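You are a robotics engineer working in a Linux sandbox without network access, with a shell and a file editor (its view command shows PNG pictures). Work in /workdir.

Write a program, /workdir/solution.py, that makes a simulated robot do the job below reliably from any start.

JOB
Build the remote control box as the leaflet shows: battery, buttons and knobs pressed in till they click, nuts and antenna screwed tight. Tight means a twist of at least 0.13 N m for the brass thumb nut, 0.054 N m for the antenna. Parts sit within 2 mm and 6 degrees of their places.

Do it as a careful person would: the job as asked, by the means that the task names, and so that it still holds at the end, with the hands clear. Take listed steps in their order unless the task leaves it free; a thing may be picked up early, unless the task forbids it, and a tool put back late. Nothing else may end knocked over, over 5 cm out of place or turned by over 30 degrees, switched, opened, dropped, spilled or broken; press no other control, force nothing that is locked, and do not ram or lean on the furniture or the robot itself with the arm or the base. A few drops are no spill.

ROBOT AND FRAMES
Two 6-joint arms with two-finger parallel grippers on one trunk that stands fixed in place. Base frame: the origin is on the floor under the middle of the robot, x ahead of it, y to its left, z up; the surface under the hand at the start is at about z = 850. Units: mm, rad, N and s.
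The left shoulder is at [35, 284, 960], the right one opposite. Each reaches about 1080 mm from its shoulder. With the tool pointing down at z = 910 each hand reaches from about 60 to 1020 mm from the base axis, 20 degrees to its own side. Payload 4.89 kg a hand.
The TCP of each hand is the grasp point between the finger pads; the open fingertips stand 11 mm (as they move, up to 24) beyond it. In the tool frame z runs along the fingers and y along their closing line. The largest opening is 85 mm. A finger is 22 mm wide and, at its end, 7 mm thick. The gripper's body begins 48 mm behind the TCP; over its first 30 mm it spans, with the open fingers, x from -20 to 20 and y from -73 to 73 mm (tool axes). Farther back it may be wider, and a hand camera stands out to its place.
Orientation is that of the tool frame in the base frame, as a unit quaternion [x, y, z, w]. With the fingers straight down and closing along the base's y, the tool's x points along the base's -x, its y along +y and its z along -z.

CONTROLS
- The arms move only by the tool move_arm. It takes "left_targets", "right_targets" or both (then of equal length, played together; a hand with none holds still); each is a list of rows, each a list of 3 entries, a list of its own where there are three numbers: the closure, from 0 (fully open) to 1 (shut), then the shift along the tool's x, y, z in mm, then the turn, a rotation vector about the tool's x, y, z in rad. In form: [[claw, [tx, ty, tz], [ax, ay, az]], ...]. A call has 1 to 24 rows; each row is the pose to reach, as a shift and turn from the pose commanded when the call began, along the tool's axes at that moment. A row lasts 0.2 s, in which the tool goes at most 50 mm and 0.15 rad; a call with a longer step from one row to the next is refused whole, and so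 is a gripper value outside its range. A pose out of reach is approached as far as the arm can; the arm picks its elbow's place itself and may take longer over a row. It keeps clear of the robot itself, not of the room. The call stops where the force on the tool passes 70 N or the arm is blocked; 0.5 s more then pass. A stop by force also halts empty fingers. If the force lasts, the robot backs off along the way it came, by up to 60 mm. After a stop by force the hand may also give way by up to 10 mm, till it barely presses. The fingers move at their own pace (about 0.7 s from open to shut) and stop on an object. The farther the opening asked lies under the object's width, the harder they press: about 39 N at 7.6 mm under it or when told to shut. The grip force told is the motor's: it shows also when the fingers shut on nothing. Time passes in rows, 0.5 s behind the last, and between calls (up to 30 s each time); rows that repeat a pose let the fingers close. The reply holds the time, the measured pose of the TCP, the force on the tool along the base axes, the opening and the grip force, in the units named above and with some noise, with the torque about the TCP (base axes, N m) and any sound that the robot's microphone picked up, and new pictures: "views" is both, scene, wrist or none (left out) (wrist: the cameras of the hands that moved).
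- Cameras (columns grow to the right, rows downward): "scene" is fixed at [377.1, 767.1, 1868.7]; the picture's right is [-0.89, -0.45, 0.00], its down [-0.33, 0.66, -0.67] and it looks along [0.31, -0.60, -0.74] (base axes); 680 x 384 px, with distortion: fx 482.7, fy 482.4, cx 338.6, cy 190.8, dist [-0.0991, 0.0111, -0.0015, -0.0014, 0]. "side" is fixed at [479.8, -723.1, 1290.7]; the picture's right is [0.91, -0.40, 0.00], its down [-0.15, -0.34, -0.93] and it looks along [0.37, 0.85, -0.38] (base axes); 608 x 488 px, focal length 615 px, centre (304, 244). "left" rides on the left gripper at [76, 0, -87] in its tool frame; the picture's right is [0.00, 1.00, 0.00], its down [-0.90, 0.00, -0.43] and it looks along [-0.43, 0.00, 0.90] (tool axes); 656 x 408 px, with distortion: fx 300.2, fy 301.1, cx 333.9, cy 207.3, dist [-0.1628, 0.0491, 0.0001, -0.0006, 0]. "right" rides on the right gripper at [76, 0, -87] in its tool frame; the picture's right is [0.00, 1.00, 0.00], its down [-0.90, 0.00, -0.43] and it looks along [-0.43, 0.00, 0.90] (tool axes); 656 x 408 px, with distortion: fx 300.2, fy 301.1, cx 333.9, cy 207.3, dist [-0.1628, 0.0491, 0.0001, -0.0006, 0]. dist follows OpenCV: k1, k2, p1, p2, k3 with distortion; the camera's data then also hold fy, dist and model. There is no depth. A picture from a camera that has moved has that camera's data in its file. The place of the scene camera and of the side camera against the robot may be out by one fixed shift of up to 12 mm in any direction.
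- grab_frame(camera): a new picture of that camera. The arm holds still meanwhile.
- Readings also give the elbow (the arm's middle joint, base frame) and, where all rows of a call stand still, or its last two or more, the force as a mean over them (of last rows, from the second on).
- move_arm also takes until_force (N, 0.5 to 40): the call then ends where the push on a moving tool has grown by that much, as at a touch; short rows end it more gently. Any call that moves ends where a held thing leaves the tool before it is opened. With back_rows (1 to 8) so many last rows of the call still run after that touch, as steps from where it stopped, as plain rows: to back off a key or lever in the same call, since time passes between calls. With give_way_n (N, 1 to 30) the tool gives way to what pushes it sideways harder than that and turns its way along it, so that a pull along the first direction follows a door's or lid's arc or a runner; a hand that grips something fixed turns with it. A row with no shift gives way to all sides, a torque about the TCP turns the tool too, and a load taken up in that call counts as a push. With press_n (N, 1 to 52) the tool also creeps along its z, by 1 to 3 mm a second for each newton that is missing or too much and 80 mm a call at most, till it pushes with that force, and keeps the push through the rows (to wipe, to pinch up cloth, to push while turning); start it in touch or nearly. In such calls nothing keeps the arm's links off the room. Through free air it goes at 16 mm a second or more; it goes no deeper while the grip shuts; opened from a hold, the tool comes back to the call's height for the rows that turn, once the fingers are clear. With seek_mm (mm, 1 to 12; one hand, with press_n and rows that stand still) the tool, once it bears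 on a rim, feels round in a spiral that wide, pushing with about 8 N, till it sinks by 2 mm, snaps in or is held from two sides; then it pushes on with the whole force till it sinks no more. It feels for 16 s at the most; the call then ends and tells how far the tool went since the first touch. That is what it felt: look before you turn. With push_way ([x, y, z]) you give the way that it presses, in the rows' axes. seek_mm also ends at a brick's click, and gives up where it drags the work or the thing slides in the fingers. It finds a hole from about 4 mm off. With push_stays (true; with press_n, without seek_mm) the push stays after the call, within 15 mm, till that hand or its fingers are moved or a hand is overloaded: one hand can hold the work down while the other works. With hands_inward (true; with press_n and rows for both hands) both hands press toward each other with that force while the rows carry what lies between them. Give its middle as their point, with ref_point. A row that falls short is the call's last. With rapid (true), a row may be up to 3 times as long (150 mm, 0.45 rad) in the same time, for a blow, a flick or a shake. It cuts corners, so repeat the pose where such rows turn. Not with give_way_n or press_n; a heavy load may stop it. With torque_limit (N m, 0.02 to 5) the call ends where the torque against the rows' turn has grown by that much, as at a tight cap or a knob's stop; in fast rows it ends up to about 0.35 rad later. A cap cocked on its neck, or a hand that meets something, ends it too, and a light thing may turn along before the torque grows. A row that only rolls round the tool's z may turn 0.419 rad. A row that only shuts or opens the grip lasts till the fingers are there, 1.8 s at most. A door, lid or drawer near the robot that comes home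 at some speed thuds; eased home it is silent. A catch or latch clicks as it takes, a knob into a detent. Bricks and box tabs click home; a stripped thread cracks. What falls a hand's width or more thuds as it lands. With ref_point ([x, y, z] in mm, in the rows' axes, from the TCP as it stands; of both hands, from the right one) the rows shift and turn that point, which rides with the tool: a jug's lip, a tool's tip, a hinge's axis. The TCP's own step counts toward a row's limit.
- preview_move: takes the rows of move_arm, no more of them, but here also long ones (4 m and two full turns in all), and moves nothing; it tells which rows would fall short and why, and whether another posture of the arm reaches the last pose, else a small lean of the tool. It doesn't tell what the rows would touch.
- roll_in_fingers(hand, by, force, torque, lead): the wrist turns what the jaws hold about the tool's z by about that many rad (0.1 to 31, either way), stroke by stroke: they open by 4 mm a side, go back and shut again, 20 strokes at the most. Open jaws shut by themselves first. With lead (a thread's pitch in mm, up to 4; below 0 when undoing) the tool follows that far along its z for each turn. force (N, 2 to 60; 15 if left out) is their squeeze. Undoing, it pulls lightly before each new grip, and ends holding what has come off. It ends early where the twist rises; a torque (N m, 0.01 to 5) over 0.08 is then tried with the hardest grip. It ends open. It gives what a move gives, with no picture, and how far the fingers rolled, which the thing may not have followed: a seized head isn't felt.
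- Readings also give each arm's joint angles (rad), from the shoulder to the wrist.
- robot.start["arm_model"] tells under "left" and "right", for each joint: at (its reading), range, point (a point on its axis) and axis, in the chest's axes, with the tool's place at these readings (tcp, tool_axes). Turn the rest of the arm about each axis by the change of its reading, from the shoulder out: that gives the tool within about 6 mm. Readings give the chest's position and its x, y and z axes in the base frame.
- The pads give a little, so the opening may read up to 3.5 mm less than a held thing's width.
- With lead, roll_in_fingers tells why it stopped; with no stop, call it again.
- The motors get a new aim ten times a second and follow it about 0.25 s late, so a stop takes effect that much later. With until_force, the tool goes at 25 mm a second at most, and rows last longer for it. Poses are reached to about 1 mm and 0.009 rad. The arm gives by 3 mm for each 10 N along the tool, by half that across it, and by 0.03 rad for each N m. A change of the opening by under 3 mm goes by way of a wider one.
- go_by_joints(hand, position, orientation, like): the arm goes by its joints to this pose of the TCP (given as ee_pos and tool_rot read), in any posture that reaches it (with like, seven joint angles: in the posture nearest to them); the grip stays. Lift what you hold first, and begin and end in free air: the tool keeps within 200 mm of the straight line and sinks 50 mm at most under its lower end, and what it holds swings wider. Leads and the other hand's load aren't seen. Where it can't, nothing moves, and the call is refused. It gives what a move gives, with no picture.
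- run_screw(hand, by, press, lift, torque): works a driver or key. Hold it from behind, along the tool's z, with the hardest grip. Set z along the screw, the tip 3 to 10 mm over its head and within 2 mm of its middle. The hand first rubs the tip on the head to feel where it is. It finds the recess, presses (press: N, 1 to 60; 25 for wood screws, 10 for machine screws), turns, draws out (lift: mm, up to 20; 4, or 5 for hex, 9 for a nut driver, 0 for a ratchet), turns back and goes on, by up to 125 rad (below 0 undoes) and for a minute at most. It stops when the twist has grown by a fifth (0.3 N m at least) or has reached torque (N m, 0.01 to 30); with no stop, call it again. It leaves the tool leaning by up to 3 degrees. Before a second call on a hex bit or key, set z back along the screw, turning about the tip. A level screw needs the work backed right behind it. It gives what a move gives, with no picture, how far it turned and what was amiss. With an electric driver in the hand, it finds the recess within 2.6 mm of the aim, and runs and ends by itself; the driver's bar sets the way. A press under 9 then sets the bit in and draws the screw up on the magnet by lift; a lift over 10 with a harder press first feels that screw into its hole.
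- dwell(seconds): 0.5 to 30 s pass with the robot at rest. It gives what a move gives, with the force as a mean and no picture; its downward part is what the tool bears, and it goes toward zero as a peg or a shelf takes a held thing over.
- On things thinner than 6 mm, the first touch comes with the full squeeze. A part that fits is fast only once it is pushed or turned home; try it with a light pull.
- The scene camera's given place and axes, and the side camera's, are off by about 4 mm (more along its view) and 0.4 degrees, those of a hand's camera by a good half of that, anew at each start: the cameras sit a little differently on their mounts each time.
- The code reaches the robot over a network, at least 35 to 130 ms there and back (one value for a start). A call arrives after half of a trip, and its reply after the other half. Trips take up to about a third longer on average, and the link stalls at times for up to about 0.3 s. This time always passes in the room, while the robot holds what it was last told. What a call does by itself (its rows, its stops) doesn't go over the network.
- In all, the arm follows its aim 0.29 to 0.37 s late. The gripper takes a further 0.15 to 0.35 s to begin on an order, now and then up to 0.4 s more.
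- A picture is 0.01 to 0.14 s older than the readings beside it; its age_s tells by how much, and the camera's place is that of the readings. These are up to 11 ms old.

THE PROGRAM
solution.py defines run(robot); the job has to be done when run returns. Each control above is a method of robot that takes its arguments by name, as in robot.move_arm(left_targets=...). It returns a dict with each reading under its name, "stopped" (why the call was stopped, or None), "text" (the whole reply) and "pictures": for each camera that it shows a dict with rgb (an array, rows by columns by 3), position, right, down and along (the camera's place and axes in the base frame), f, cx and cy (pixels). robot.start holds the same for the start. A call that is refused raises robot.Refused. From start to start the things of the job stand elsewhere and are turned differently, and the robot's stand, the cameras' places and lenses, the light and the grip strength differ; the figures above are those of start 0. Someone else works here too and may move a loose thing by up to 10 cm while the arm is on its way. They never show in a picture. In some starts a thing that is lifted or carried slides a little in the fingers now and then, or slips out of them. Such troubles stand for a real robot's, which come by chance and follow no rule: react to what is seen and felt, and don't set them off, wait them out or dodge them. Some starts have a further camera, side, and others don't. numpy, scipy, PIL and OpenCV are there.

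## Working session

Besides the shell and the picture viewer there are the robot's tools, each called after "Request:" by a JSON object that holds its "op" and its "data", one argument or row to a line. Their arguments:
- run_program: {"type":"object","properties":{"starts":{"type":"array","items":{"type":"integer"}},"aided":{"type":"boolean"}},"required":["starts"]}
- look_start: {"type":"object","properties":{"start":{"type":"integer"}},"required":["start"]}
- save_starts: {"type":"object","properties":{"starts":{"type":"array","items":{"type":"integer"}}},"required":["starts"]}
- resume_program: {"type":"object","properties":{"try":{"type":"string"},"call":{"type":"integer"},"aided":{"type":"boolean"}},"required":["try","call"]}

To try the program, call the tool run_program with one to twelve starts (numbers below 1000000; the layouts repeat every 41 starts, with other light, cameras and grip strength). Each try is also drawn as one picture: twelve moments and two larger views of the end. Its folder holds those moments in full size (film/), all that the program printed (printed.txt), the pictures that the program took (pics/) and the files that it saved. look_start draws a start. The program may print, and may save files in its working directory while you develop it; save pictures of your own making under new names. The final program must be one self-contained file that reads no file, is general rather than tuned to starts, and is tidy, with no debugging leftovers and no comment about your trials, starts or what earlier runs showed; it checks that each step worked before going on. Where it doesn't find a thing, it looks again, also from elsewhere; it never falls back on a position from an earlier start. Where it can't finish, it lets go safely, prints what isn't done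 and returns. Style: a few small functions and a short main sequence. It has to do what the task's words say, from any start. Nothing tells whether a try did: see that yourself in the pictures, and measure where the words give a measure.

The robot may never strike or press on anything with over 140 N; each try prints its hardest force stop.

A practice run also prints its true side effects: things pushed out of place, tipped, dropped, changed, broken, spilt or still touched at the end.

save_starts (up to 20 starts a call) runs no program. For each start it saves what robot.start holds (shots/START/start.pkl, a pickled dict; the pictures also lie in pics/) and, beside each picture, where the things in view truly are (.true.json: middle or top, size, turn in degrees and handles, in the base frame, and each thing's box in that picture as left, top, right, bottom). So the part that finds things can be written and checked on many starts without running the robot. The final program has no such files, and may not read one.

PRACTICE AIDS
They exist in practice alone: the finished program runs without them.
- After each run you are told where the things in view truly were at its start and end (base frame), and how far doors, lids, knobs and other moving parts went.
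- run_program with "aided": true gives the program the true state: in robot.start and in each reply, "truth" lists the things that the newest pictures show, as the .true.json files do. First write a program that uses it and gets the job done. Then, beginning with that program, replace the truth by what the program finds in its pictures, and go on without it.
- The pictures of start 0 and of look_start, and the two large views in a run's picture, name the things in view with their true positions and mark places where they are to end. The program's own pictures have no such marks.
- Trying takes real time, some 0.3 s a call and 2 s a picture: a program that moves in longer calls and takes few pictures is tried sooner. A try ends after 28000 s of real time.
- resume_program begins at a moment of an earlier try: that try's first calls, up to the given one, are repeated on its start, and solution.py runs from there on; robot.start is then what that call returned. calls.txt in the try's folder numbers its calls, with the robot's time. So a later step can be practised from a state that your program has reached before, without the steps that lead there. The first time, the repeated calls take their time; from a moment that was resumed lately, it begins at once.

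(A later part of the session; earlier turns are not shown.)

```bash
cd /workdir && wc -l src/*.py dev/*.py && cat src/a_geometry.py src/b_shapes.py
```

```text
  100 src/a_geometry.py
   91 src/b_shapes.py
  194 src/c_vision.py
  235 src/d_motion.py
  218 src/e_bench.py
  136 src/f_plan.py
  279 src/g_steps.py
   39 dev/base0.py
   78 dev/base1.py
   51 dev/camx.py
    6 dev/data.py
   48 dev/ds1.py
   46 dev/lib.py
   33 dev/mock.py
   23 dev/reach.py
 1577 total
"""Build the remote control box: battery, panel, thumb nuts, buttons, knobs and antenna.

Lengths are in mm and angles in degrees. A pose is a 4 x 4 matrix in the robot's base frame.
Things are modelled as convex pieces; the same models serve to find them in the pictures and to
keep the hands clear of them.
"""
import itertools
import re
from collections import namedtuple

import cv2
import numpy as np
from scipy import ndimage
from scipy.linalg import block_diag
from scipy.spatial import ConvexHull
from scipy.spatial.transform import Rotation

TABLE = 850.0
UP = np.array([0.0, 0.0, 1.0])


class Trouble(Exception):
    """A step did not work."""


# ---------------------------------------------------------------- geometry

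def shift(x=0.0, y=0.0, z=0.0):
    pose = np.eye(4)
    pose[:3, 3] = x, y, z
    return pose


def turn(vector):
    """Pose (or poses) turned by a rotation vector (or vectors)."""
    vector = np.asarray(vector, float)
    pose = np.tile(np.eye(4), vector.shape[:-1] + (1, 1))
    pose[..., :3, :3] = Rotation.from_rotvec(vector, degrees=True).as_matrix()
    return pose


def nudge(change):
    """Pose (or poses) from a shift followed by a rotation vector."""
    pose = turn(np.asarray(change)[..., 3:6])
    pose[..., :3, 3] = np.asarray(change)[..., :3]
    return pose


def spin(angle):
    return turn(np.multiply.outer(angle, UP))


def pitch(angle):
    return turn(np.multiply.outer(angle, [0, 1, 0]))


def apply(pose, points):
    return np.asarray(points, float) @ np.swapaxes(pose[..., :3, :3], -1, -2) + pose[..., None, :3, 3]


def place_of(pose):
    return pose[..., :3, 3]


def tilt_of(pose):
    """How far the z axis leans from the vertical, up or down."""
    return np.degrees(np.arccos(np.clip(np.abs(pose[..., 2, 2]), 0, 1)))


def rotation_of(pose):
    return Rotation.from_matrix(pose[..., :3, :3]).as_rotvec(degrees=True)


def raised(pose, height):
    return shift(z=height) @ pose


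def unit(vector):
    return vector / np.linalg.norm(vector, axis=-1, keepdims=True)


def distance(a, b):
    return np.linalg.norm(np.subtract(a, b), axis=-1)


def grid(*ranges):
    return np.array(list(itertools.product(*ranges)), float)


def lathe(*profile, at=(0, 0)):
    """Corners of a round piece; the profile is a list of (radius, height)."""
    angles = np.linspace(0, 2 * np.pi, 24, endpoint=False)
    return np.array([(at[0] + r * np.cos(a), at[1] + r * np.sin(a), z) for r, z in profile for a in angles])


def disc(radius):
    return cv2.getStructuringElement(cv2.MORPH_ELLIPSE, (2 * radius + 1,) * 2)


DOWN = pitch(180)


# ---------------------------------------------------------------- shapes

class Piece:
    """A convex piece of a thing, with the colour that sets it off (None: no outline to look for).
    A piece without thickness is a mark on a face."""

    def __init__(self, colour, corners):
        self.colour, self.corners = colour, corners
        self.solid = np.ptp(corners[:, 2]) > 0
        self.planes = np.unique(ConvexHull(corners).equations.round(5), axis=0) if self.solid else None

    def crossing(self, origin, ways):
        """Where lines enter and leave the piece; they miss it where the first is not the smaller."""
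        rate = ways @ self.planes[:, :3].T + 1e-9
        at = -(origin @ self.planes[:, :3].T + self.planes[:, 3]) / rate
        return np.where(rate < 0, at, -np.inf).max(-1), np.where(rate > 0, at, np.inf).min(-1)


RINGS = {'yellow': (-26, 6), 'blue': (-26, -32), 'green': (-62, 6), 'red': (-62, -32)}
SHAFTS = [(51, 6), (30, -32), (72, -32)]
STUDS = [(-82, 43), (82, 43)]
POST = (36, 43)
BOARD_TOP, CASE_FLOOR, PANEL_FACE = 9, 12, 58
LEAFLET = shift(0, 101, 0) @ turn([58, 0, 0])

# A shape's origin is the middle of its foot. The panel's is the middle of its face, the leaflet's is the
# middle of its face's lower edge, and those of the case, the board and the furniture lie on the table.
SHAPES = {kind: [Piece(*piece) for piece in pieces] for kind, pieces in {
    **{colour + ' button': [(colour, lathe((10.1, 0), (11.6, 1.5), (12, 20))), (colour, lathe((13.3, 20), (13.9, 21.2), (12.8, 23))),
                            (colour, lathe((10.4, 23), (10.4, 26), (7, 27.5)))] for colour in RINGS},
    'nut': [('yellow', lathe((9, 0), (9.7, 1), (9.8, 11), (9.4, 11.6))), ('any', lathe((9.6, 11.7))), ('dark', lathe((2.5, 11.7)))],
    'knob': [('dark', lathe((9.9, 0), (9.9, 14), (9.2, 15.7))), ('light', lathe((7.8, 15.8)))],
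    'antenna': [('yellow', lathe((7.3, 0), (7.3, 15.6))), ('black', lathe((5, 15.6), (3.8, 62), (2, 65)))],
    'battery': [('red', grid([-21, -9], [-13, 13], [0, 17.1])), ('red', grid([-21, -9], [-13, 13], [17.2])),
                ('any', grid([-9, 24.2], [-13, 13], [0, 17.1]))],
    'panel': [('navy', grid([-95, 95], [-58, 58], [-3, 0])),
              *[(colour, lathe((16.5, 0.1), at=at)) for colour, at in RINGS.items()],
              *[('not ' + colour, lathe((14.3, 0.1), at=at)) for colour, at in RINGS.items()],
              ('light', grid([-65, -7], [38.8, 45.2], [0.1])), ('light', grid([40.3, 61.7], [-13.2, -8.8], [0.1])),
              ('light', grid([20.4, 39.6], [-52.2, -47.2], [0.1])), ('light', grid([61.3, 82.7], [-52, -47], [0.1])),
              *[('dark', lathe((2.8, 0.1), at=at)) for at in STUDS],
              (None, grid([-1, 5], [-39, 27], [0, 27])), (None, lathe((6, 0), (3, 8), at=POST)),
              *[(None, lathe((6, 0), (3, 14.5), at=at)) for at in SHAFTS], (None, grid([20, 82], [-42, 16], [-12, -3]))],
    'case': [('green', grid([-80, -14.3], [-44, 26], [13, 14.5])), ('red', grid([7.7, 13.8], [-21.4, 4.8], [12, 27.3])),
             ('dark', grid([13.1, 66.6], [-23.6, 8.3], [11.5, 19])),
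             *[piece for x, y in (([-95, 95], [-58, -55]), ([-95, 95], [55, 58]), ([-95, -92], [-58, 58]), ([92, 95], [-58, 58]))
               for piece in ((None, grid(x, y, [9, 53.9])), ('light', grid(x, y, [54])))],
             *[(None, grid([x - 10, x + 10], [y - 10, y + 12], [12, 54])) for x, y in STUDS],
             *[(None, lathe((2.5, 54), (2.5, 63), at=at)) for at in STUDS],
             (None, grid([-92, 92], [-55, 55], [9, 12]))],
    'closed case': [(None, grid([-93, 93], [-56, 56], [9, 54])), *[(None, lathe((2.5, 54), (2.5, 63), at=at)) for at in STUDS]],
    'board': [('greenish', grid([-312, 312], [-92, 92], [0, BOARD_TOP]))],
    'leaflet': [('dark', grid([78.5, 190], [16, 83], [0.1])),
                (None, np.vstack([grid([-211, 211], [0, 313], [0]), grid([-211, 211], [105], [-168])]))],
    'furniture': [(None, grid([-265, 265], [320, 500], [0, 355])), (None, grid([-900, 900], [465, 600], [0, 900])),
                  (None, grid([-500, -355], [-70, 50], [0, 65]))],
}.items()}


class Thing:
    """A shape at a pose."""

    def __init__(self, kind, pose, pieces=None):
        self.kind, self.pose, self.pieces = kind, pose, pieces or SHAPES[kind]

    def at(self, pose):
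        return Thing(self.kind, pose, self.pieces)

    def joined(self, kind, seat):
        """This thing with a part in its seat."""
        return Thing(self.kind, self.pose, self.pieces + [Piece(piece.colour, piece.corners + seat) for piece in SHAPES[kind]])

    def point(self, x=0, y=0, z=0):
        return place_of(self.pose @ shift(x, y, z))

    @property
    def corners(self):
        return apply(self.pose, np.vstack([piece.corners for piece in self.pieces]))

    @property
    def middle(self):
        """The middle of the pieces in the thing's main colour."""
        return self.point(*np.vstack([piece.corners for piece in self.pieces if piece.colour == self.pieces[0].colour]).mean(0))

    def hides(self, points, eye):
        back = np.linalg.inv(self.pose)
        eye, points = apply(back, [eye]), apply(back, points)
        spans = [piece.crossing(eye, points - eye) for piece in self.pieces if piece.solid]
        return np.any([(enter < leave) & (enter < 1) & (leave > 0) for enter, leave in spans], axis=0)
```

```bash
cd /workdir && cat src/c_vision.py
```

```text
# ---------------------------------------------------------------- seeing

def strength(colour, rgb):
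    """How strongly each pixel shows a colour: hues run from 0 to 1, shades are logarithms."""
    if colour.startswith('not '):
        return -strength(colour[4:], rgb)
    r, g, b = np.moveaxis(np.log(rgb + 3), -1, 0)
    light = np.log(rgb.sum(-1) + 9)
    if colour in ('light', 'dark', 'black', 'any'):
        return {'light': light, 'dark': -light, 'black': 3 * (r - g) - light, 'any': 0 * light}[colour]
    terms = {'red': [1.5 * (r - g - 0.5)], 'green': [2 * (g - r - 0.35), 2 * (g - b - 0.35)], 'blue': [2 * (b - g - 0.35)],
             'yellow': [1.5 * (g - b - 0.4), 4 * (0.65 - r + g), 4 * (r - g + 0.15)],
             'navy': [2 * (b - r)], 'greenish': [6 * (g - r), 6 * (g - b)]}[colour]
    return np.clip(np.min(terms, axis=0), 0, 1)


class Camera:
    """What is known of how a camera sits off its given place: a shift and a turn, and their information matrix."""

    def __init__(self):
        self.offset = np.zeros(6)
        self.information = np.diag(1 / np.repeat([2.0, 0.2], 3) ** 2)


class View:
    """A picture with its camera."""

    def __init__(self, picture, arm=None):
        self.camera = arm.camera if arm else Camera()
        self.given = shift(*picture['position'])
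        self.given[:3, :3] = Rotation.from_matrix(np.column_stack([picture[k] for k in ('right', 'down', 'along')])).as_matrix()
        self.focal = np.array([picture['f'], picture.get('fy', picture['f'])])
        self.middle = np.array([picture['cx'], picture['cy']])
        self.distortion = picture.get('dist', np.zeros(5))
        rgb = cv2.GaussianBlur(picture['rgb'].astype(np.float32), (0, 0), 0.7)
        pixels = rgb[::4, ::4].reshape(-1, 3) + 1
        grey = pixels[(np.ptp(pixels, axis=1) < 0.3 * pixels.max(1)) & (pixels.max(1) < 245) & (pixels.sum(1) > np.median(pixels.sum(1)))]
        white = np.median(grey / grey.mean(1, keepdims=True), axis=0) if len(grey) else np.ones(3)
        self.rgb = (rgb / white).astype(np.float32)
        self.free = np.zeros(rgb.shape[:2], np.uint8)
        self.free[3:-3, 3:-3] = 1
        if arm:
            self.hide_hand(arm.pose, arm.gap)

    def hide_hand(self, tool, gap):
        tip, half = tip_length(gap) + 1.5, gap / 2
        for side in ([1, 1, 1], [1, -1, 1]):
            finger = np.vstack([grid([-12, 12], [half - 1, half + 10], [tip]), grid([-12, 12], [half - 1, half + 16], [tip - 40])])
            link = np.vstack([grid([-15, 15], [half - 1, half + 33], [tip - 36]), grid([-21, 21], [0, 75], [-50])])
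            for piece in (finger, link):
                self.hide(apply(tool, piece * side))

    def hide(self, corners, margin=1):
        outline = cv2.convexHull(np.rint(self.project(corners)).astype(np.int32))
        cv2.polylines(cv2.fillConvexPoly(self.free, outline, 0), [outline], True, 0, margin)

    @property
    def pose(self):
        return self.given @ nudge(self.camera.offset)

    def project(self, points, pose=None):
        local = apply(np.linalg.inv(self.pose if pose is None else pose), points)
        x, y = np.moveaxis(local[..., :2] / np.maximum(local[..., 2:], 1), -1, 0)
        k1, k2, p1, p2, k3 = self.distortion
        r = np.minimum(x * x + y * y, 3)
        bulge = 1 + r * (k1 + r * (k2 + r * k3))
        bent = np.stack([x * bulge + 2 * p1 * x * y + p2 * (r + 2 * x * x), y * bulge + p1 * (r + 2 * y * y) + 2 * p2 * x * y], -1)
        return bent * self.focal + self.middle

    def sees(self, pixels):
        return ndimage.map_coordinates(self.free, [pixels[..., 1], pixels[..., 0]], order=0) > 0

    def sample(self, pixels):
        if not pixels.size:
            return np.zeros((*pixels.shape[:2], 3))
        return cv2.remap(self.rgb, pixels.astype(np.float32), None, cv2.INTER_LINEAR, borderMode=cv2.BORDER_REPLICATE)


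def outline(thing, view):
    """Yield for each coloured piece the points of its visible outline, and points just outside these."""
    eye = place_of(np.linalg.inv(thing.pose) @ view.pose)
    for piece in thing.pieces:
        if piece.colour is None or not (piece.solid or unit(eye - piece.corners[0])[2] > 0.2):
            continue
        local = apply(np.linalg.inv(view.pose) @ thing.pose, piece.corners)
        order = cv2.convexHull((local[:, :2] / local[:, 2:]).astype(np.float32), returnPoints=False).ravel()
        loop = piece.corners[np.append(order, order[0])]
        run = np.append(0, np.cumsum(distance(loop[1:], loop[:-1])))
        count = int(np.clip(run[-1] / 2.5, 12, 90))
        at = (np.arange(count) + 0.5) * run[-1] / count
        edge = np.searchsorted(run, at) - 1
        tangents = unit(loop[edge + 1] - loop[edge])
        points = loop[edge] + tangents * (at - run[edge])[:, None]
        outside = points + 0.6 * unit(np.cross(tangents, points - eye))
        shown = np.ones(count, bool)
        for other in thing.pieces:
            if other.solid and other is not piece:
                enter, leave = other.crossing(eye, outside - eye)
                shown &= (enter >= leave) | ((enter > 0.992) & (other.colour != piece.colour))
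        yield piece.colour, points[shown], outside[shown]


def find_edges(thing, view, reach):
    """Look for the thing's outline within so many pixels: a sharp change with the right colour on the inside.
    Returns its points, their normals in the picture, the pixels where it was found, how clear and how far off."""
    found = [np.zeros((0, 9))]
    offsets = np.arange(-reach - 2, reach + 2.1, 0.5)
    for colour, points, outside in outline(thing, view):
        pixels, beyond = view.project(apply(thing.pose, np.stack([points, outside])))
        normals = unit(beyond - pixels)
        rgb = view.sample(pixels[:, None] + normals[:, None] * offsets[:, None])
        shade = strength(colour, rgb)
        gate = np.clip(3 * (shade[:, :-8] - shade[:, 8:]), 0, 1) if colour != 'any' else 0.8
        sharp = distance(np.log(rgb[:, 2:-6] + 4), np.log(rgb[:, 6:-2] + 4))
        steps, slopes = gate * np.tanh(2.5 * sharp), distance(rgb[:, 3:-5], rgb[:, 5:-3])
        rows, best = np.arange(len(steps)), (steps * np.exp(-(offsets[4:-4] / reach) ** 2 / 4)).argmax(1)
        slopes *= np.abs(np.arange(steps.shape[1]) - best[:, None]) < 5
        near = np.maximum(slopes - 0.7 * slopes.max(1, keepdims=True), 0)
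        miss = (near * offsets[4:-4]).sum(1) / (near.sum(1) + 1e-9)
        rows = np.column_stack([points, normals, pixels + normals * miss[:, None], steps[rows, best], miss])
        found.append(rows[view.sees(pixels)])
    found = np.vstack(found)
    return found[:, :3], found[:, 3:5], found[:, 5:7], found[:, 7], found[:, 8]


def fit(thing, views, freedom, reaches=(8, 5, 3, 2, 2), calibrate=False):
    """Move a thing until its outline lies on the edges in the views. `freedom` says how far its pose may
    be off along and about its own axes. With `calibrate` the camera's offset is refined too."""
    camera, change = views[0].camera, np.zeros(12)
    prior = block_diag(np.diag(1 / np.maximum(freedom, 1e-3) ** 2), camera.information)
    size, offset = 12 if calibrate else 6, camera.offset.copy()
    for reach in reaches:
        information, pull = prior[:size, :size].copy(), -(prior @ change)[:size]
        trials = change + np.vstack([np.zeros(12), 0.01 * np.eye(12)[:size]])
        poses = thing.pose @ nudge(trials)
        for view in views:
            points, normals, pixels, clear, miss = find_edges(thing.at(poses[0]), view, reach)
            cameras = view.given @ nudge(offset + trials[:, 6:]) if calibrate else view.pose
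            errors = ((view.project(apply(poses, points), cameras) - pixels) * normals).sum(-1)
            slopes = (errors[1:] - errors[0]) / 0.01
            weights = clear ** 2 / (1 + (3 * miss / reach) ** 2)
            information += slopes * weights @ slopes.T
            pull -= slopes * weights @ errors[0]
        change[:size] += np.linalg.solve(information, pull)
        if calibrate:
            camera.offset = offset + change[6:]
    if calibrate:
        camera.information = np.linalg.inv(np.linalg.inv(information)[6:, 6:])
    return thing.at(thing.pose @ nudge(change))


def support(thing, views):
    """The share of the thing's outline that the views bear out; a short outline counts for less."""
    clear, miss = np.hstack([find_edges(thing, view, 3)[3:] for view in views])
    return float((clear * np.exp(-(miss / 1.5) ** 2)).sum() / (len(clear) + 12))


class Mosaic:
    """Views redrawn as seen from above. The area is given by a pose and half its sides. `floor` lifts its
    points to the surface of interest; what lies behind the `hidden` things is left out."""

    def __init__(self, views, centre, sides, cell, floor=None, hidden=()):
        self.centre, self.cell = centre, cell
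        self.x, self.y = np.meshgrid(*[np.arange(-side, side, cell) for side in sides])
        points = apply(centre, np.stack([self.x, self.y, 0 * self.x], -1))
        if floor:
            points[..., 2] = floor(points)
        self.layers = []
        for view in views:
            pixels = view.project(points)
            shown = np.ones(points[::4, ::4].shape[:2], np.uint8)
            for thing in hidden:
                shown[thing.hides(points[::4, ::4], place_of(view.pose))] = 0
            shown = cv2.resize(cv2.erode(shown, None), self.x.shape[::-1], interpolation=cv2.INTER_NEAREST)
            self.layers.append((view.sample(pixels), view.sees(pixels) * shown.astype(np.float32)))

    def search(self, kind, colour, yaws=(0,), rim=6, least=0.15):
        """Poses where the shape's pieces of this colour stand out against a rim around them, the best first."""
        corners = np.vstack([piece.corners for piece in SHAPES[kind] if piece.colour == colour])
        count = sum(seen for _, seen in self.layers)
        image = sum(strength(colour, rgb) * seen for rgb, seen in self.layers) / np.maximum(count, 1)
        half, scores = int((distance(corners[:, :2], 0).max() + rim) / self.cell) + 1, []
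        for yaw in yaws:
            inside = np.zeros((2 * half + 1,) * 2, np.float32)
            cv2.fillConvexPoly(inside, cv2.convexHull(np.rint(apply(spin(yaw), corners)[:, :2] / self.cell + half).astype(np.int32)), 1)
            around = cv2.dilate(inside, disc(round(rim / self.cell))) - inside
            sums, seen = [np.array([cv2.filter2D(layer, -1, mask / mask.sum(), borderType=cv2.BORDER_CONSTANT) for mask in (inside, around)])
                          for layer in (image, np.minimum(count, 1))]
            scores.append(np.subtract(*(sums / (seen + 1e-3))) * np.clip(2 * seen.min(0) - 0.5, 0, 1))
        score, which = np.max(scores, 0), np.argmax(scores, 0)
        peaks = zip(*np.nonzero((score == ndimage.maximum_filter(score, int(16 / self.cell))) & (score > least)))
        return [self.centre @ shift(self.x[p], self.y[p]) @ spin(yaws[which[p]]) for p in sorted(peaks, key=lambda p: -score[p])]
```

```bash
cd /workdir && cat src/d_motion.py
```

```text
# ---------------------------------------------------------------- keeping clear

def tip_length(opening):
    """How far the fingertips stand beyond the TCP."""
    return np.sqrt(57 ** 2 - (opening / 2 - 5) ** 2) - 32


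def finger_points(opening):
    """Points on the outside of both fingers, in the tool frame."""
    points = []
    for back in np.arange(0, 49, 4):
        thickness = np.interp(back, [0, 5, 48], [7, 12.5, 30.5])
        outline = [(x, 1) for x in np.linspace(-11, 11, 7)] + list(grid([-11, 11], [0, 0.35, 0.7]))
        points += [(x, side * (opening / 2 + share * thickness), tip_length(opening) - back)
                   for x, share in outline for side in (-1, 1)]
    return np.array(points)


def body_points(opening):
    """Points on the gripper's body, its camera and the flange, in the tool frame."""
    half = max(63, opening / 2 + 31)
    return np.vstack([grid(np.linspace(-20, 20, 4), np.linspace(-half, half, 11), [-28 - opening / 6]),
                      grid([-20, 20], np.linspace(-half, half, 9), [-55, -78]),
                      grid(np.linspace(35, 102, 6), np.linspace(-25, 25, 4), [-72, -98, -125]),
                      lathe((42, -85), (42, -115), (55, -145), (55, -190))])


class Room:
    """A height map of all that the hands must not touch."""
    CORNER = np.array([100, -900])
    MARGINS = [(1, 7), (3, 11), (8, 20)]

    def __init__(self):
        self.front = np.array([-1.0, 0, 0])
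        self.furnish([])
        self.update([])

    def raise_to(self, heights, things):
        for thing, piece in [(thing, piece) for thing in things for piece in thing.pieces if piece.solid]:
            corners = apply(thing.pose, piece.corners) - [*self.CORNER, 0]
            low, high = np.clip([corners.min(0)[:2], corners.max(0)[:2] + 2], 0, heights.shape).astype(int)
            x, y = np.ogrid[low[0]:high[0], low[1]:high[1]]
            top, bottom = np.inf, -np.inf
            for a, b, c, d in np.unique(ConvexHull(corners).equations.round(5), axis=0):
                level = -(a * x + b * y + d) / (c or 1e-6)
                top, bottom = (np.minimum(top, level), bottom) if c >= 0 else (top, np.maximum(bottom, level))
            heights[x, y] = np.maximum(heights[x, y], np.where(top >= bottom, top, 0))
        return heights

    def furnish(self, things):
        self.fixed = self.raise_to(np.full((1400, 1800), TABLE, np.float32), things)

    def update(self, things):
        heights, self.maps, grown = self.raise_to(self.fixed.copy(), things), {}, 0
        for margin in sorted(np.ravel(self.MARGINS)):
            heights = cv2.dilate(heights, disc(margin - grown))
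            self.maps[margin], grown = heights, margin

    def above(self, points, margin):
        """Height of the points over all that stands within the margin."""
        cells = np.clip(np.rint(points[..., :2]).astype(int) - self.CORNER, 0, np.subtract(self.fixed.shape, 1))
        return points[..., 2] - self.maps[margin][cells[..., 0], cells[..., 1]]

    def clearance(self, arm, poses, opening):
        """For each tool pose 0 if the hand would touch something, else 1 (barely clear) to 3 (well clear)."""
        fingers = apply(poses, finger_points(opening))
        body = np.concatenate([apply(poses, body_points(opening)), arm.wrist_points(poses)], axis=-2)
        return sum((self.above(fingers, near).min(-1) > 0.7) & (self.above(body, far).min(-1) > far)
                   for near, far in self.MARGINS)


# ---------------------------------------------------------------- the arms

class Arm:
    """One arm with its gripper and camera. It keeps track of the commanded pose, called the aim."""

    def __init__(self, robot, name, room):
        self.robot, self.name, self.room = robot, name, room
        self.side = 1 if name == 'left' else -1
        self.base = np.add(robot.start['chest position'], robot.start['arm_model'][name]['point'][0])
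        self.camera, self.clicked = Camera(), False
        self.read(robot.start)
        self.aim, self.opening, self.held = self.pose, 85.0, None

    def read(self, reply):
        self.pose = shift(*reply[self.name + '_ee_pos'])
        self.pose[:3, :3] = Rotation.from_quat(reply[self.name + '_tool_rot']).as_matrix()
        self.force = np.array(reply[self.name + '_contact_force'])
        self.torque = np.array(reply[self.name + '_ft_torque'])
        self.gap, self.text, self.stopped = reply[self.name + '_finger_gap'], reply['text'], reply['stopped']
        self.clicked |= bool(re.search('heard.*(snap|click)', self.text))

    def wrist(self, place, along):
        """The wrist's centre, the axis of its middle joint and the normal of the arm's plane."""
        centre = place - 242 * along
        out = (centre - self.base)[..., :2]
        swing = np.arctan2(out[..., 1], out[..., 0]) + self.side * np.arcsin(134 / np.maximum(distance(out, 0), 134))
        normal = np.stack([-np.sin(swing), np.cos(swing), 0 * swing], -1)
        return centre, unit(np.cross(along, normal)), normal

    def wrist_points(self, poses):
        centre, axis, normal = self.wrist(place_of(poses), poses[..., :3, 2])
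        joints = np.stack([centre, centre - 100 * axis, centre - 100 * axis + 134 * self.side * normal], -2)
        ball = lathe((30, -55), (65, -20))[::2]
        return (joints[..., None, :] + ball).reshape(*joints.shape[:-2], -1, 3)

    def stretch(self, place, along):
        """Distance from the shoulder to the forearm's end."""
        centre, axis, normal = self.wrist(place, along)
        return distance(centre - 100 * axis + 134 * self.side * normal, self.base)

    def roll(self, poses):
        """Angle of the last joint."""
        _, axis, _ = self.wrist(place_of(poses), poses[..., :3, 2])
        return np.degrees(np.arctan2((axis * poses[..., :3, 1]).sum(-1), -(axis * poses[..., :3, 0]).sum(-1)))

    def reaches(self, poses):
        stretch = self.stretch(place_of(poses), poses[..., :3, 2])
        return (stretch < 803) & (stretch > 280) & (np.abs(self.roll(poses)) < 163)

    def posed(self, place, along, roll):
        """The tool pose with this direction and roll, drawn toward the shoulder until it is in reach."""
        while self.stretch(place, along) > 805:
            place = place - 2 * unit((place - self.base) * [1, 1, 0])
        _, axis, _ = self.wrist(place, along)
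        x = -(turn(roll * along)[:3, :3] @ axis)
        pose = shift(*place)
        pose[:3, :3] = np.column_stack([x, np.cross(along, x), along])
        return pose

    def line(self, start, goal, step=42):
        """Poses along a straight line, with the last joint kept away from its stops."""
        ends = np.array([[*place_of(p), *p[:3, 2], self.roll(p)] for p in (start, goal)])
        count = max(1, int(np.ceil(distance(*ends[:, :3]) / step)))
        while True:
            path = [self.posed(v[:3], unit(v[3:6]), v[6]) for v in np.linspace(*ends, count + 1)[1:-1]] + [goal]
            steps = np.linalg.inv([start] + path[:-1]) @ path
            if distance(rotation_of(steps), 0).max() < 8.3 and distance(place_of(steps), 0).max() < 48:
                return path
            count += 1

    def play(self, poses, **options):
        """Run through the poses, one a row. Returns whether the last was reached."""
        for first in range(0, len(poses), 24):
            chunk = np.array(poses[first:first + 24])
            steps = np.linalg.inv(self.aim) @ chunk
            rows, last = [], np.zeros(3)
            for move, angles in zip(place_of(steps), np.radians(rotation_of(steps))):
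                last = angles - 2 * np.pi * unit(angles) if distance(angles, last) > np.pi else angles
                rows.append([1 - self.opening / 85, move.tolist(), last.tolist()])
            self.read(self.robot.move_arm(**{self.name + '_targets': rows}, **options))
            self.aim = chunk[-1].copy()
            if distance(rotation_of(np.linalg.inv(self.aim) @ self.pose), 0) > 1.5:
                self.aim = self.pose.copy()
            if self.stopped or 'press_n' in options or 'out of reach' in self.text:
                self.aim[:3, 3] = place_of(self.pose)
                return False
        return True

    def move(self, *poses):
        """Move through free air along straight lines."""
        path = [p for start, goal in zip([self.aim, *poses], poses) for p in self.line(start, goal)]
        if not self.play(path):
            raise Trouble(f'the {self.name} arm was stopped: {self.stopped or "out of reach"}')
        error = np.linalg.inv(self.aim) @ self.pose
        shifted, turned = place_of(error), rotation_of(error)
        self.aim = self.aim @ nudge([*shifted * (0.8 if distance(shifted, 0) > 1.5 else 0.25), *turned * 0.8 * (distance(turned, 0) > 0.8)])

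    def feel(self, goal, force, step=1.5):
        """Move in short rows until the goal or a touch of this force. Returns whether the goal was reached."""
        return self.play(self.line(self.aim, goal, step), until_force=force)

    def grip(self, opening):
        self.opening = float(np.clip(opening, 0, 85))
        self.play([self.aim])

    def lifted(self, pose, height):
        place = place_of(pose) + UP * max(0, height - pose[2, 3])
        return self.posed(place, pose[:3, 2], self.roll(pose))

    def backed(self, pose, rise):
        """The pose drawn upward without moving along the closing line."""
        way = UP - pose[:3, 1] * pose[2, 1]
        return self.lifted(shift(*way * rise / way[2]) @ pose, 0)

    def is_clear(self, path):
        path, opening = np.array(path), max(self.opening, self.gap)
        points = finger_points(opening)[:26]
        if self.held:
            corners = self.held.at(np.eye(4)).corners
            box = grid(*[np.linspace(low, high, 2 + int((high - low) / 15)) for low, high in zip(corners.min(0), corners.max(0))])
            points = np.vstack([points, apply(self.held.pose, box)])
        return self.room.above(apply(path, points), 11).min() > 10 and self.room.clearance(self, path, opening).min() == 3

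    def travel(self, goal):
        """Go to the goal on the lowest way that is well clear of everything."""
        lowest = max(self.aim[2, 3], goal[2, 3])
        for climb, detour in sorted(grid(range(0, 200, 20), [0, 100, 200]).tolist(), key=lambda way: 2 * way[0] + way[1]):
            ends = [self.lifted(pose, lowest + climb) for pose in (self.aim, goal)]
            back = [shift(*detour * self.room.front) @ pose for pose in ends] if detour else []
            corners = [ends[0], *[self.lifted(pose, 0) for pose in back], ends[1]]
            if self.is_clear([p for a, b in zip(corners, corners[1:]) for p in [a] + self.line(a, b, 12)]):
                corners = [p for p in corners if min(np.abs(p - self.aim).max(), np.abs(p - goal).max()) > 0.1]
                return self.move(*corners, goal)
        raise Trouble('no clear way')

    def heading(self, point):
        return np.degrees(np.arctan2(*(point - self.base)[1::-1]))

    def viewpoint(self, point, standoff, roll):
        """A pose that points the tool at the point, as steeply as the arm can."""
        for lean, aside, more in sorted(grid(range(0, 61, 5), [0, -40, 40], range(0, 200, 25)).tolist(),
                                        key=lambda way: way[0] + abs(way[1]) / 4 + way[2] / 2):
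            facing = spin(self.heading(point) + aside) @ pitch(-lean) @ spin(roll - aside) @ DOWN
            pose = shift(*point) @ facing @ shift(z=-standoff - more)
            if self.reaches(pose) and self.is_clear([pose]):
                return pose
        raise Trouble('no place to look from')

    def look(self):
        return View(self.robot.grab_frame(camera=self.name)['pictures'][self.name], self)

    def look_at(self, point, standoff, rolls):
        views = []
        for roll in sorted(rolls, key=lambda roll: abs(roll + self.roll(self.aim))):
            self.travel(self.viewpoint(point, standoff, roll))
            views.append(self.look())
        return views

    def park(self):
        goal = shift(450, 470 * self.side, 1120) @ DOWN
        if distance(place_of(self.pose), place_of(goal)) > 20:
            self.travel(goal)
```

```bash
cd /workdir && cat src/e_bench.py src/f_plan.py
```

```text
# ---------------------------------------------------------------- finding the things

# How a part may lie: its lean, how far its pose may then be off along and about its axes, and how much
# better than a standing part it has to explain the pictures.
POSTURES = [(0, [6, 6, 0, 0, 0, 20], 0), (85, [0.5, 6, 6, 20, 1.5, 20], 0.04), (180, [6, 6, 0, 0, 0, 20], 0.1),
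            (35, [6, 6, 6, 20, 20, 20], 0.15)]
# What gives a part away from above: a shape, its colour, the width of the rim around it and the least contrast.
SIGNS = [('red button', 'red', 6, 0.2), ('green button', 'green', 6, 0.2), ('blue button', 'blue', 6, 0.2),
         ('yellow button', 'yellow', 6, 0.3), ('nut', 'yellow', 6, 0.08), ('knob', 'light', 2, 0.25), ('knob', 'dark', 6, 0.7)]
SMALL_PARTS = ['battery', 'nut', 'antenna', 'knob', *[colour + ' button' for colour in RINGS]]
BELIEVABLE = 0.33


class Bench:
    """The arms, and what is known of the things before them. The box is the case with the parts it has got."""

    def __init__(self, robot):
        self.robot, self.room = robot, Room()
        self.left, self.right = Arm(robot, 'left', self.room), Arm(robot, 'right', self.room)
        self.box, self.fixtures, self.loose, self.seats = None, [], [], []

    def furnish(self, pose, leaflet_offsets):
        self.box, self.room.front = Thing('case', pose), -pose[:3, 1]
        self.fixtures = [Thing('furniture', pose), *[Thing('leaflet', pose @ shift(x) @ LEAFLET) for x in leaflet_offsets]]
        self.room.furnish([Thing('board', pose), *self.fixtures])
        self.refresh()

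    def refresh(self, without=None):
        self.room.update([self.box, *[thing for thing in self.loose if thing is not without]])

    def use(self, arm):
        """Have the other arm out of the way."""
        (self.right if arm is self.left else self.left).park()
        return arm

    def local(self, points):
        return (points - self.box.point()) @ self.box.pose[:3, :3]

    def nearer_arm(self, point):
        return self.use(self.left if self.local(point)[0] < -60 else self.right)

    def floor(self, points):
        """The height of what a part would rest on."""
        x, y, _ = np.moveaxis(np.abs(self.local(points)), -1, 0)
        in_box = CASE_FLOOR if self.box.kind == 'case' else PANEL_FACE
        return TABLE + np.select([(x < 95) & (y < 58), (x < 312) & (y < 92)], [in_box, BOARD_TOP], 0)

    def rested(self, kind, turned, place):
        """A part turned this way and resting at this place."""
        part = Thing(kind, shift(*place - Thing(kind, turned).middle) @ turned)
        return part.at(raised(part.pose, self.floor(place) - part.corners[:, 2].min()))


def find_board(bench):
    """Find the board roughly, in the first pictures or else in new ones with the hands turned."""
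    pictures = list(bench.robot.start['pictures'].values())
    for roll in (60, -120, 0):
        mosaic = Mosaic([View(picture) for picture in pictures], shift(720, 0, TABLE + BOARD_TOP), (700, 700), 6)
        boards = mosaic.search('board', 'greenish', range(-177, 0, 3), rim=18)
        if boards:
            return raised(boards[0], -BOARD_TOP)
        for arm in (bench.left, bench.right):
            arm.move(arm.aim @ spin(roll))
        pictures += [bench.robot.grab_frame(camera=name)['pictures'][name] for name in ('scene', 'left', 'right')]
    raise Trouble('the board is not to be seen')


def find_case(bench):
    """Find the case by its circuit board, and tune both hand cameras on it."""
    bench.furnish(find_board(bench), (-120, 120))
    arm = bench.use(bench.left)
    for along in (0, -100, 100):
        views = arm.look_at(bench.box.point(along, 0, 30), 200, [0])
        guesses = Mosaic(views, raised(bench.box.pose, 14), (260, 110), 2).search('case', 'green')
        cases = [fit(bench.box.at(raised(pose, -14)), views, [8, 8, 0, 0, 0, 4], (16, 12, 8, 5, 3)) for pose in guesses[:3]]
        if cases and max(support(case, views) for case in cases) > 0.25:
            break
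    else:
        raise Trouble('the case is not to be seen')
    bench.furnish(max(cases, key=lambda case: support(case, views)).pose, (-50, 50))
    for arm in (bench.left, bench.right):
        measure_box(bench, arm, (-50, 0, 50))
        if arm is bench.left:
            find_panel(bench, [(-210, -20)])


def measure_box(bench, arm, rolls):
    views = bench.use(arm).look_at(bench.box.point(0, 0, 30), 130, rolls)
    box = fit(bench.box, views, [3, 3, 0, 0, 0, 1.5], (12, 8, 5, 3, 2, 2), calibrate=True)
    if support(box, views) < BELIEVABLE:
        raise Trouble('the case does not look as it should')
    bench.box = box
    bench.refresh()


def find_leaflet(bench, views):
    """Narrow down where the leaflet stands by the dark picture on it."""
    face = bench.box.pose @ LEAFLET
    guesses = Mosaic(views, face @ shift(110, 40), (170, 80), 2).search('leaflet', 'dark')
    leaflets = [fit(Thing('leaflet', pose), views, [4, 4, 3, 1, 0, 0]) for pose in guesses[:1]]
    if leaflets and support(leaflets[0], views) > 0.5:
        bench.fixtures = [bench.fixtures[0], leaflets[0]]
        bench.room.furnish([Thing('board', bench.box.pose), *bench.fixtures])
        bench.refresh()


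def find_panel(bench, spots):
    """Look for the loose panel at these spots of the bench, one after the other."""
    for spot in spots:
        centre = bench.box.pose @ shift(*spot, 26)
        views = bench.nearer_arm(place_of(centre)).look_at(place_of(centre), 190, [0])
        mosaic = Mosaic(views, centre, (260, 240), 3, hidden=bench.fixtures)
        panels = [Thing('panel', pose @ spin(flip)) for pose in mosaic.search('panel', 'navy', range(0, 180, 6), rim=9)[:2] for flip in (0, 180)]
        panels = [fit(panel, views, [10, 10, 8, 10, 10, 8], (16, 16, 12, 12, 8, 8, 5, 3)) for panel in panels]
        if panels and max(support(panel, views) for panel in panels) > 0.25:
            panel = max(panels, key=lambda panel: support(panel, views))
            bench.loose = [thing for thing in bench.loose if thing.kind != 'panel'] + [panel]
            return bench.refresh()


def recognise(bench, colour, place, views):
    """The part of this colour, in the posture that explains the views best, with its score."""
    on_edge, found = np.ptp(bench.floor(place + lathe((18, 0)))) > 3, []
    for lean, freedom, handicap in POSTURES:
        for kind in [kind for kind in SMALL_PARTS if SHAPES[kind][0].colour == colour]:
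            if kind == 'battery':
                turns = [spin(yaw) @ turn([lean * way, 0, 0]) for yaw in range(0, 360, 30) for way in {0: [0], 85: [1, -1], 180: [], 35: [0.6, -0.6]}[lean]]
            else:
                turns = [spin(yaw) @ pitch(lean) for yaw in (range(0, 360, 30) if lean % 180 else [0])]
            for turned in turns:
                loosely = [6, 0.5, 6, 1.5, 20, 0] if (kind, lean) == ('battery', 85) else freedom[:5] + [20 * (kind == 'battery')]
                part = fit(bench.rested(kind, turned, place), views, loosely)
                found.append((support(part, views) - (0.05 if lean == 35 and on_edge else handicap), part))
        if max(score for score, _ in found) > 0.6:
            break
    return max(found, key=lambda pair: pair[0])


def scan(bench, views, centre, sides, on_box=False):
    """Bring the list of loose parts up to date in an area around the centre."""
    area = shift(*centre[:2], TABLE) @ shift(*-bench.box.point()) @ bench.box.pose
    hidden = [bench.box, *bench.fixtures, *[thing for thing in bench.loose if thing.kind == 'panel']]
    mosaic = Mosaic(views, area, np.add(sides, 20), 1, lambda points: bench.floor(points) + 15, hidden)

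    def inside(point):
        return (np.abs(bench.local(point) - bench.local(centre))[:2] < sides).all()

    def is_open_ground(point):
        x, y, _ = bench.local(point)
        taken = [seat[:2] for seat in bench.seats[2:]] + [bench.local(part.middle)[:2] for part in found]
        return (on_box or abs(x) > 105 or abs(y) > 68) and x < 486 and y > -335 and all(distance((x, y), spot) > 15 for spot in taken)

    found = []
    for kind, colour, rim, least in SIGNS:
        for place in [place_of(pose) for pose in mosaic.search(kind, colour, rim=rim, least=least) if inside(place_of(pose))][:8]:
            if is_open_ground(place):
                score, part = recognise(bench, SHAPES[kind][0].colour, place, views)
                found += [part] * bool(score > BELIEVABLE or (score > 0.2 and 'button' in part.kind))
    unseen = [thing for thing in bench.loose if thing.kind == 'panel' or not inside(thing.middle)
              or not any(view.sees(view.project([thing.middle]))[0] for view in views)]
    bench.loose = [thing for thing in unseen if thing.kind == 'panel' or all(distance(thing.middle, part.middle) > 15 for part in found)] + found
    bench.refresh()


def survey(bench, spots, roll=0, on_box=False):
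    """Look over the bench from above these spots."""
    points = [bench.box.point(*spot, 10) for spot in spots]
    views = [view for point in points for view in bench.nearer_arm(point).look_at(point, 200, [roll])]
    if len(bench.fixtures) > 2:
        find_leaflet(bench, views)
    low, high = np.min(spots, 0) - 135, np.max(spots, 0) + 135
    scan(bench, views, bench.box.point(*(low + high) / 2), (high - low) / 2, on_box)


PARTS_SIDE = [(200, -30), (380, -30), (350, 160)]
ELSEWHERE = [[(300, -220), (100, -200), (40, -10)], [(-100, -200), (-220, -20), (-330, 160)]]


def locate(bench, kind):
    """Find a loose part of this kind and look at it closely. Returns it with the views."""
    rounds = [(spots, roll) for roll in (0, 70) for spots in [PARTS_SIDE, *ELSEWHERE]]
    for _ in range(12):
        known = [thing for thing in bench.loose if thing.kind == kind]
        if known:
            part, views = look_closely(bench, known[0])
            if part:
                return part, views
        elif rounds:
            spots, roll = rounds.pop(0)
            if kind == 'panel':
                find_panel(bench, spots[::-1])
            else:
                survey(bench, spots, roll, on_box=spots is not PARTS_SIDE)
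    raise Trouble(f'no {kind} is to be seen')


def look_closely(bench, guess):
    """Measure a part from near by; it comes back as None if it is not there."""
    arm = bench.nearer_arm(guess.middle)
    if guess.kind == 'panel':
        views = arm.look_at(guess.middle, 120, (-45, 45))
        panel = fit(guess, views, [5, 5, 5, 5, 5, 5], (12, 8, 5, 3, 2, 2))
        bench.loose.remove(guess)
        if support(panel, views) < BELIEVABLE:
            return None, find_panel(bench, [bench.local(guess.middle)[:2]])
        bench.loose.append(panel)
        return panel, views
    views = arm.look_at(guess.middle, 90, (-45, 45) if is_standing(guess) else (-110, 0, 110))
    bench.loose.remove(guess)
    scan(bench, views, guess.middle, (70, 70), on_box=bench.floor(guess.middle) > TABLE + BOARD_TOP)
    near = [thing for thing in bench.loose if thing.kind == guess.kind and distance(thing.middle, guess.middle) < 20]
    return near[0] if near else None, views


def is_standing(part):
    return part.pose[2, 2] > 0.9999


# ---------------------------------------------------------------- choosing grasps

# width: between the fingers; grip: the point between the pads; lands: how high over its seat a part meets it;
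# freed: how high over its seat the hand lets go; twist: the torque that tells a tight thread, None for no thread.
Spec = namedtuple('Spec', 'width grip lands freed twist')
SPECS = {'battery': Spec(26, (2, 0, 16), 8, 0, None), 'panel': Spec(6, (2, -6, 24), 8, 0, None),
         'nut': Spec(20, (0, 0, 8.5), 5, 0, 0.09), 'knob': Spec(20, (0, 0, 11), 11.5, 0, None),
         'antenna': Spec(15, (0, 0, 11), 6, 0, 0.06), **{colour + ' button': Spec(28, (0, 0, 21.3), 20, 14, None) for colour in RINGS}}
SPIN_STEP = 5
SPINS = spin(-np.arange(0, 360, SPIN_STEP))
TIGHTNESS_COSTS = np.array([np.inf, 25, 6, 0])
DETOUR_COST = 45

# hold: the tool's pose on the part; pick and put: the tool's poses at both ends. Costs are roughly in seconds.
Plan = namedtuple('Plan', 'cost arm hold pick opening put')
NO_PLAN = Plan(np.inf, *[None] * 5)


def is_round(kind):
    return kind not in ('battery', 'panel')


def holds(kind):
    """The ways to hold a part, as tool poses on it, and their costs."""
    spec = SPECS[kind]
    if kind == 'panel':
        ways = grid(range(-40, 41, 5), [90, 270], range(-40, 41, 5), [0], [8])
    else:
        ways = grid([0], [0] if is_round(kind) else [0, 180], range(-150, 151, 5), [0, -6, 6], [6, 3.5])
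    rock, side, lean, across, depth = ways.T
    pads = nudge(np.column_stack([-across, 0 * across, depth - tip_length(spec.width), np.zeros((len(ways), 3))]))
    return shift(*spec.grip) @ pitch(rock) @ spin(side) @ pitch(lean) @ DOWN @ pads, np.abs(across) / 3 + 3 * (depth < 6)


def effort(arm, poses, rise=20):
    """The cost of tool poses as far as the arm's reach and posture go."""
    lean = np.degrees(np.arccos(np.clip(-poses[..., 2, 2], -1, 1)))
    possible = (lean < 66) & arm.reaches(poses) & arm.reaches(raised(poses, rise))
    return np.where(possible, 0.3 * lean + np.abs(arm.roll(poses)) / 80, np.inf)


def with_clearance(arm, poses, costs, opening):
    costs, possible = costs.copy(), np.isfinite(costs)
    if possible.any():
        costs[possible] += TIGHTNESS_COSTS[arm.room.clearance(arm, poses[possible], opening)]
    return costs


def free_runs(possible):
    """For each spin, how many degrees it may go on clockwise and how many back."""
    return [SPIN_STEP * np.cumprod([np.roll(possible, -way * step) for step in range(1, len(possible))], axis=0).sum(0) for way in (1, -1)]


def stroke_costs(costs, turns):
    """Add what the strokes cost when a thread is begun at each spin; they keep away from tight spots."""
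    options = []
    for slack in (8, 30):
        possible = costs < costs.min() + slack
        ahead, behind = free_runs(possible)
        strokes = 360 * turns / np.maximum(ahead + behind, 1)
        options.append(np.where(possible & (ahead >= 40), costs + slack + 4 * strokes + 400 / np.maximum(ahead, 1), np.inf))
    return np.min(options, axis=0)


def best_plan(arm, part, goals, box=None):
    """The cheapest way for this arm to take the part to one of the goals, which are on the box if it is given."""
    spec, (ways, costs) = SPECS[part.kind], holds(part.kind)
    starts = part.pose @ SPINS if is_round(part.kind) else part.pose[None]
    picks, puts = starts @ ways[:, None], goals @ ways[:, None]
    pick_costs, put_costs = effort(arm, picks), effort(arm, puts, 10 + (spec.lands - spec.freed if box else 10))
    pick_costs += 40 * np.abs(picks[..., 2, 1]) * is_round(part.kind)
    if box:
        put_costs += distance(apply(puts, [[76, 0, -87]])[..., 0, :2], box.point()[:2]) / 30
    bounds, best = costs + pick_costs.min(1) + put_costs.min(1), NO_PLAN
    for k in np.argsort(bounds):
        if bounds[k] >= best.cost:
            break
        putting = with_clearance(arm, puts[k], put_costs[k], spec.width + 6)
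        if box and spec.twist and np.isfinite(putting.min()):
            putting = stroke_costs(putting, spec.lands)
        for room, extra in ((14, 0), (7, 5)):
            if costs[k] + pick_costs[k].min() + putting.min() + extra < best.cost:
                picking = with_clearance(arm, picks[k], pick_costs[k], spec.width + room)
                plan = Plan(costs[k] + picking.min() + putting.min() + extra, arm, ways[k], picks[k][picking.argmin()],
                            spec.width + room, puts[k][putting.argmin()])
                best = cheapest([best, plan])
    return best


def cheapest(plans):
    return min(plans, key=lambda plan: plan.cost, default=NO_PLAN)


def free_spot(bench, kind):
    """A free place on the table that both arms reach."""
    reach = 100 if kind == 'panel' else 40
    spots = np.array([bench.box.point(x, y) for x, y in sorted(grid(range(-200, 301, 20), [-190, -220, -250]).tolist(),
                                                                key=lambda spot: distance(spot, (80, -190)))])
    around = np.vstack([lathe((radius, 0)) for radius in np.linspace(0, reach, 5)])
    return spots[bench.room.above(spots[:, None] + around, 20).min(1).round().argmax()]


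def resting_goals(bench, kind, lean=0, yaws=(0,)):
    """Poses for putting a part down on the table, turned by the yaws from the way it sits in the box."""
    spot, facing = free_spot(bench, kind), shift(*-bench.box.point()) @ bench.box.pose
    poses = np.array([bench.rested(kind, facing @ spin(yaw) @ pitch(lean), spot).pose for yaw in yaws])
    return (poses[:, None] @ SPINS[::18 if lean else 1]).reshape(-1, 4, 4) if is_round(kind) else poses


def next_move(bench, part, seat):
    """Plan the part's next move: to its seat, else upright onto the table, else onto its side there.
    Returns the plan and whether it leads to the seat."""
    bench.refresh(without=part)
    arms, kind = (bench.right, bench.left), part.kind
    goal = bench.box.pose @ shift(*seat) @ shift(z=SPECS[kind].freed)
    goals = goal @ SPINS if is_round(kind) else goal[None]
    direct = cheapest(best_plan(arm, part, goals, bench.box) for arm in arms if is_standing(part) or kind == 'panel')
    if direct.cost > DETOUR_COST:
        resting = resting_goals(bench, kind, yaws=(0,) if is_round(kind) else (0, -40, 40, -80, 80))
        first = cheapest(best_plan(arm, part, resting) for arm in arms)
        if first is NO_PLAN and direct is NO_PLAN and is_round(kind):
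            lying = [resting_goals(bench, kind, 85, np.add([-15, 0, 15], towards(bench, arm, kind))) for arm in arms]
            return cheapest(best_plan(arm, part, goals) for arm, goals in zip(arms, lying)), False
        if first is not NO_PLAN:
            rested = part.at(first.put @ np.linalg.inv(first.hold))
            if direct is NO_PLAN or first.cost + cheapest(best_plan(arm, rested, goals, bench.box) for arm in arms).cost + DETOUR_COST < direct.cost:
                return first, False
    return direct, True


def towards(bench, arm, kind):
    """The yaw in the box's axes from the free spot toward the arm."""
    x, y, _ = bench.local(arm.base) - bench.local(free_spot(bench, kind))
    return np.degrees(np.arctan2(y, x))
```

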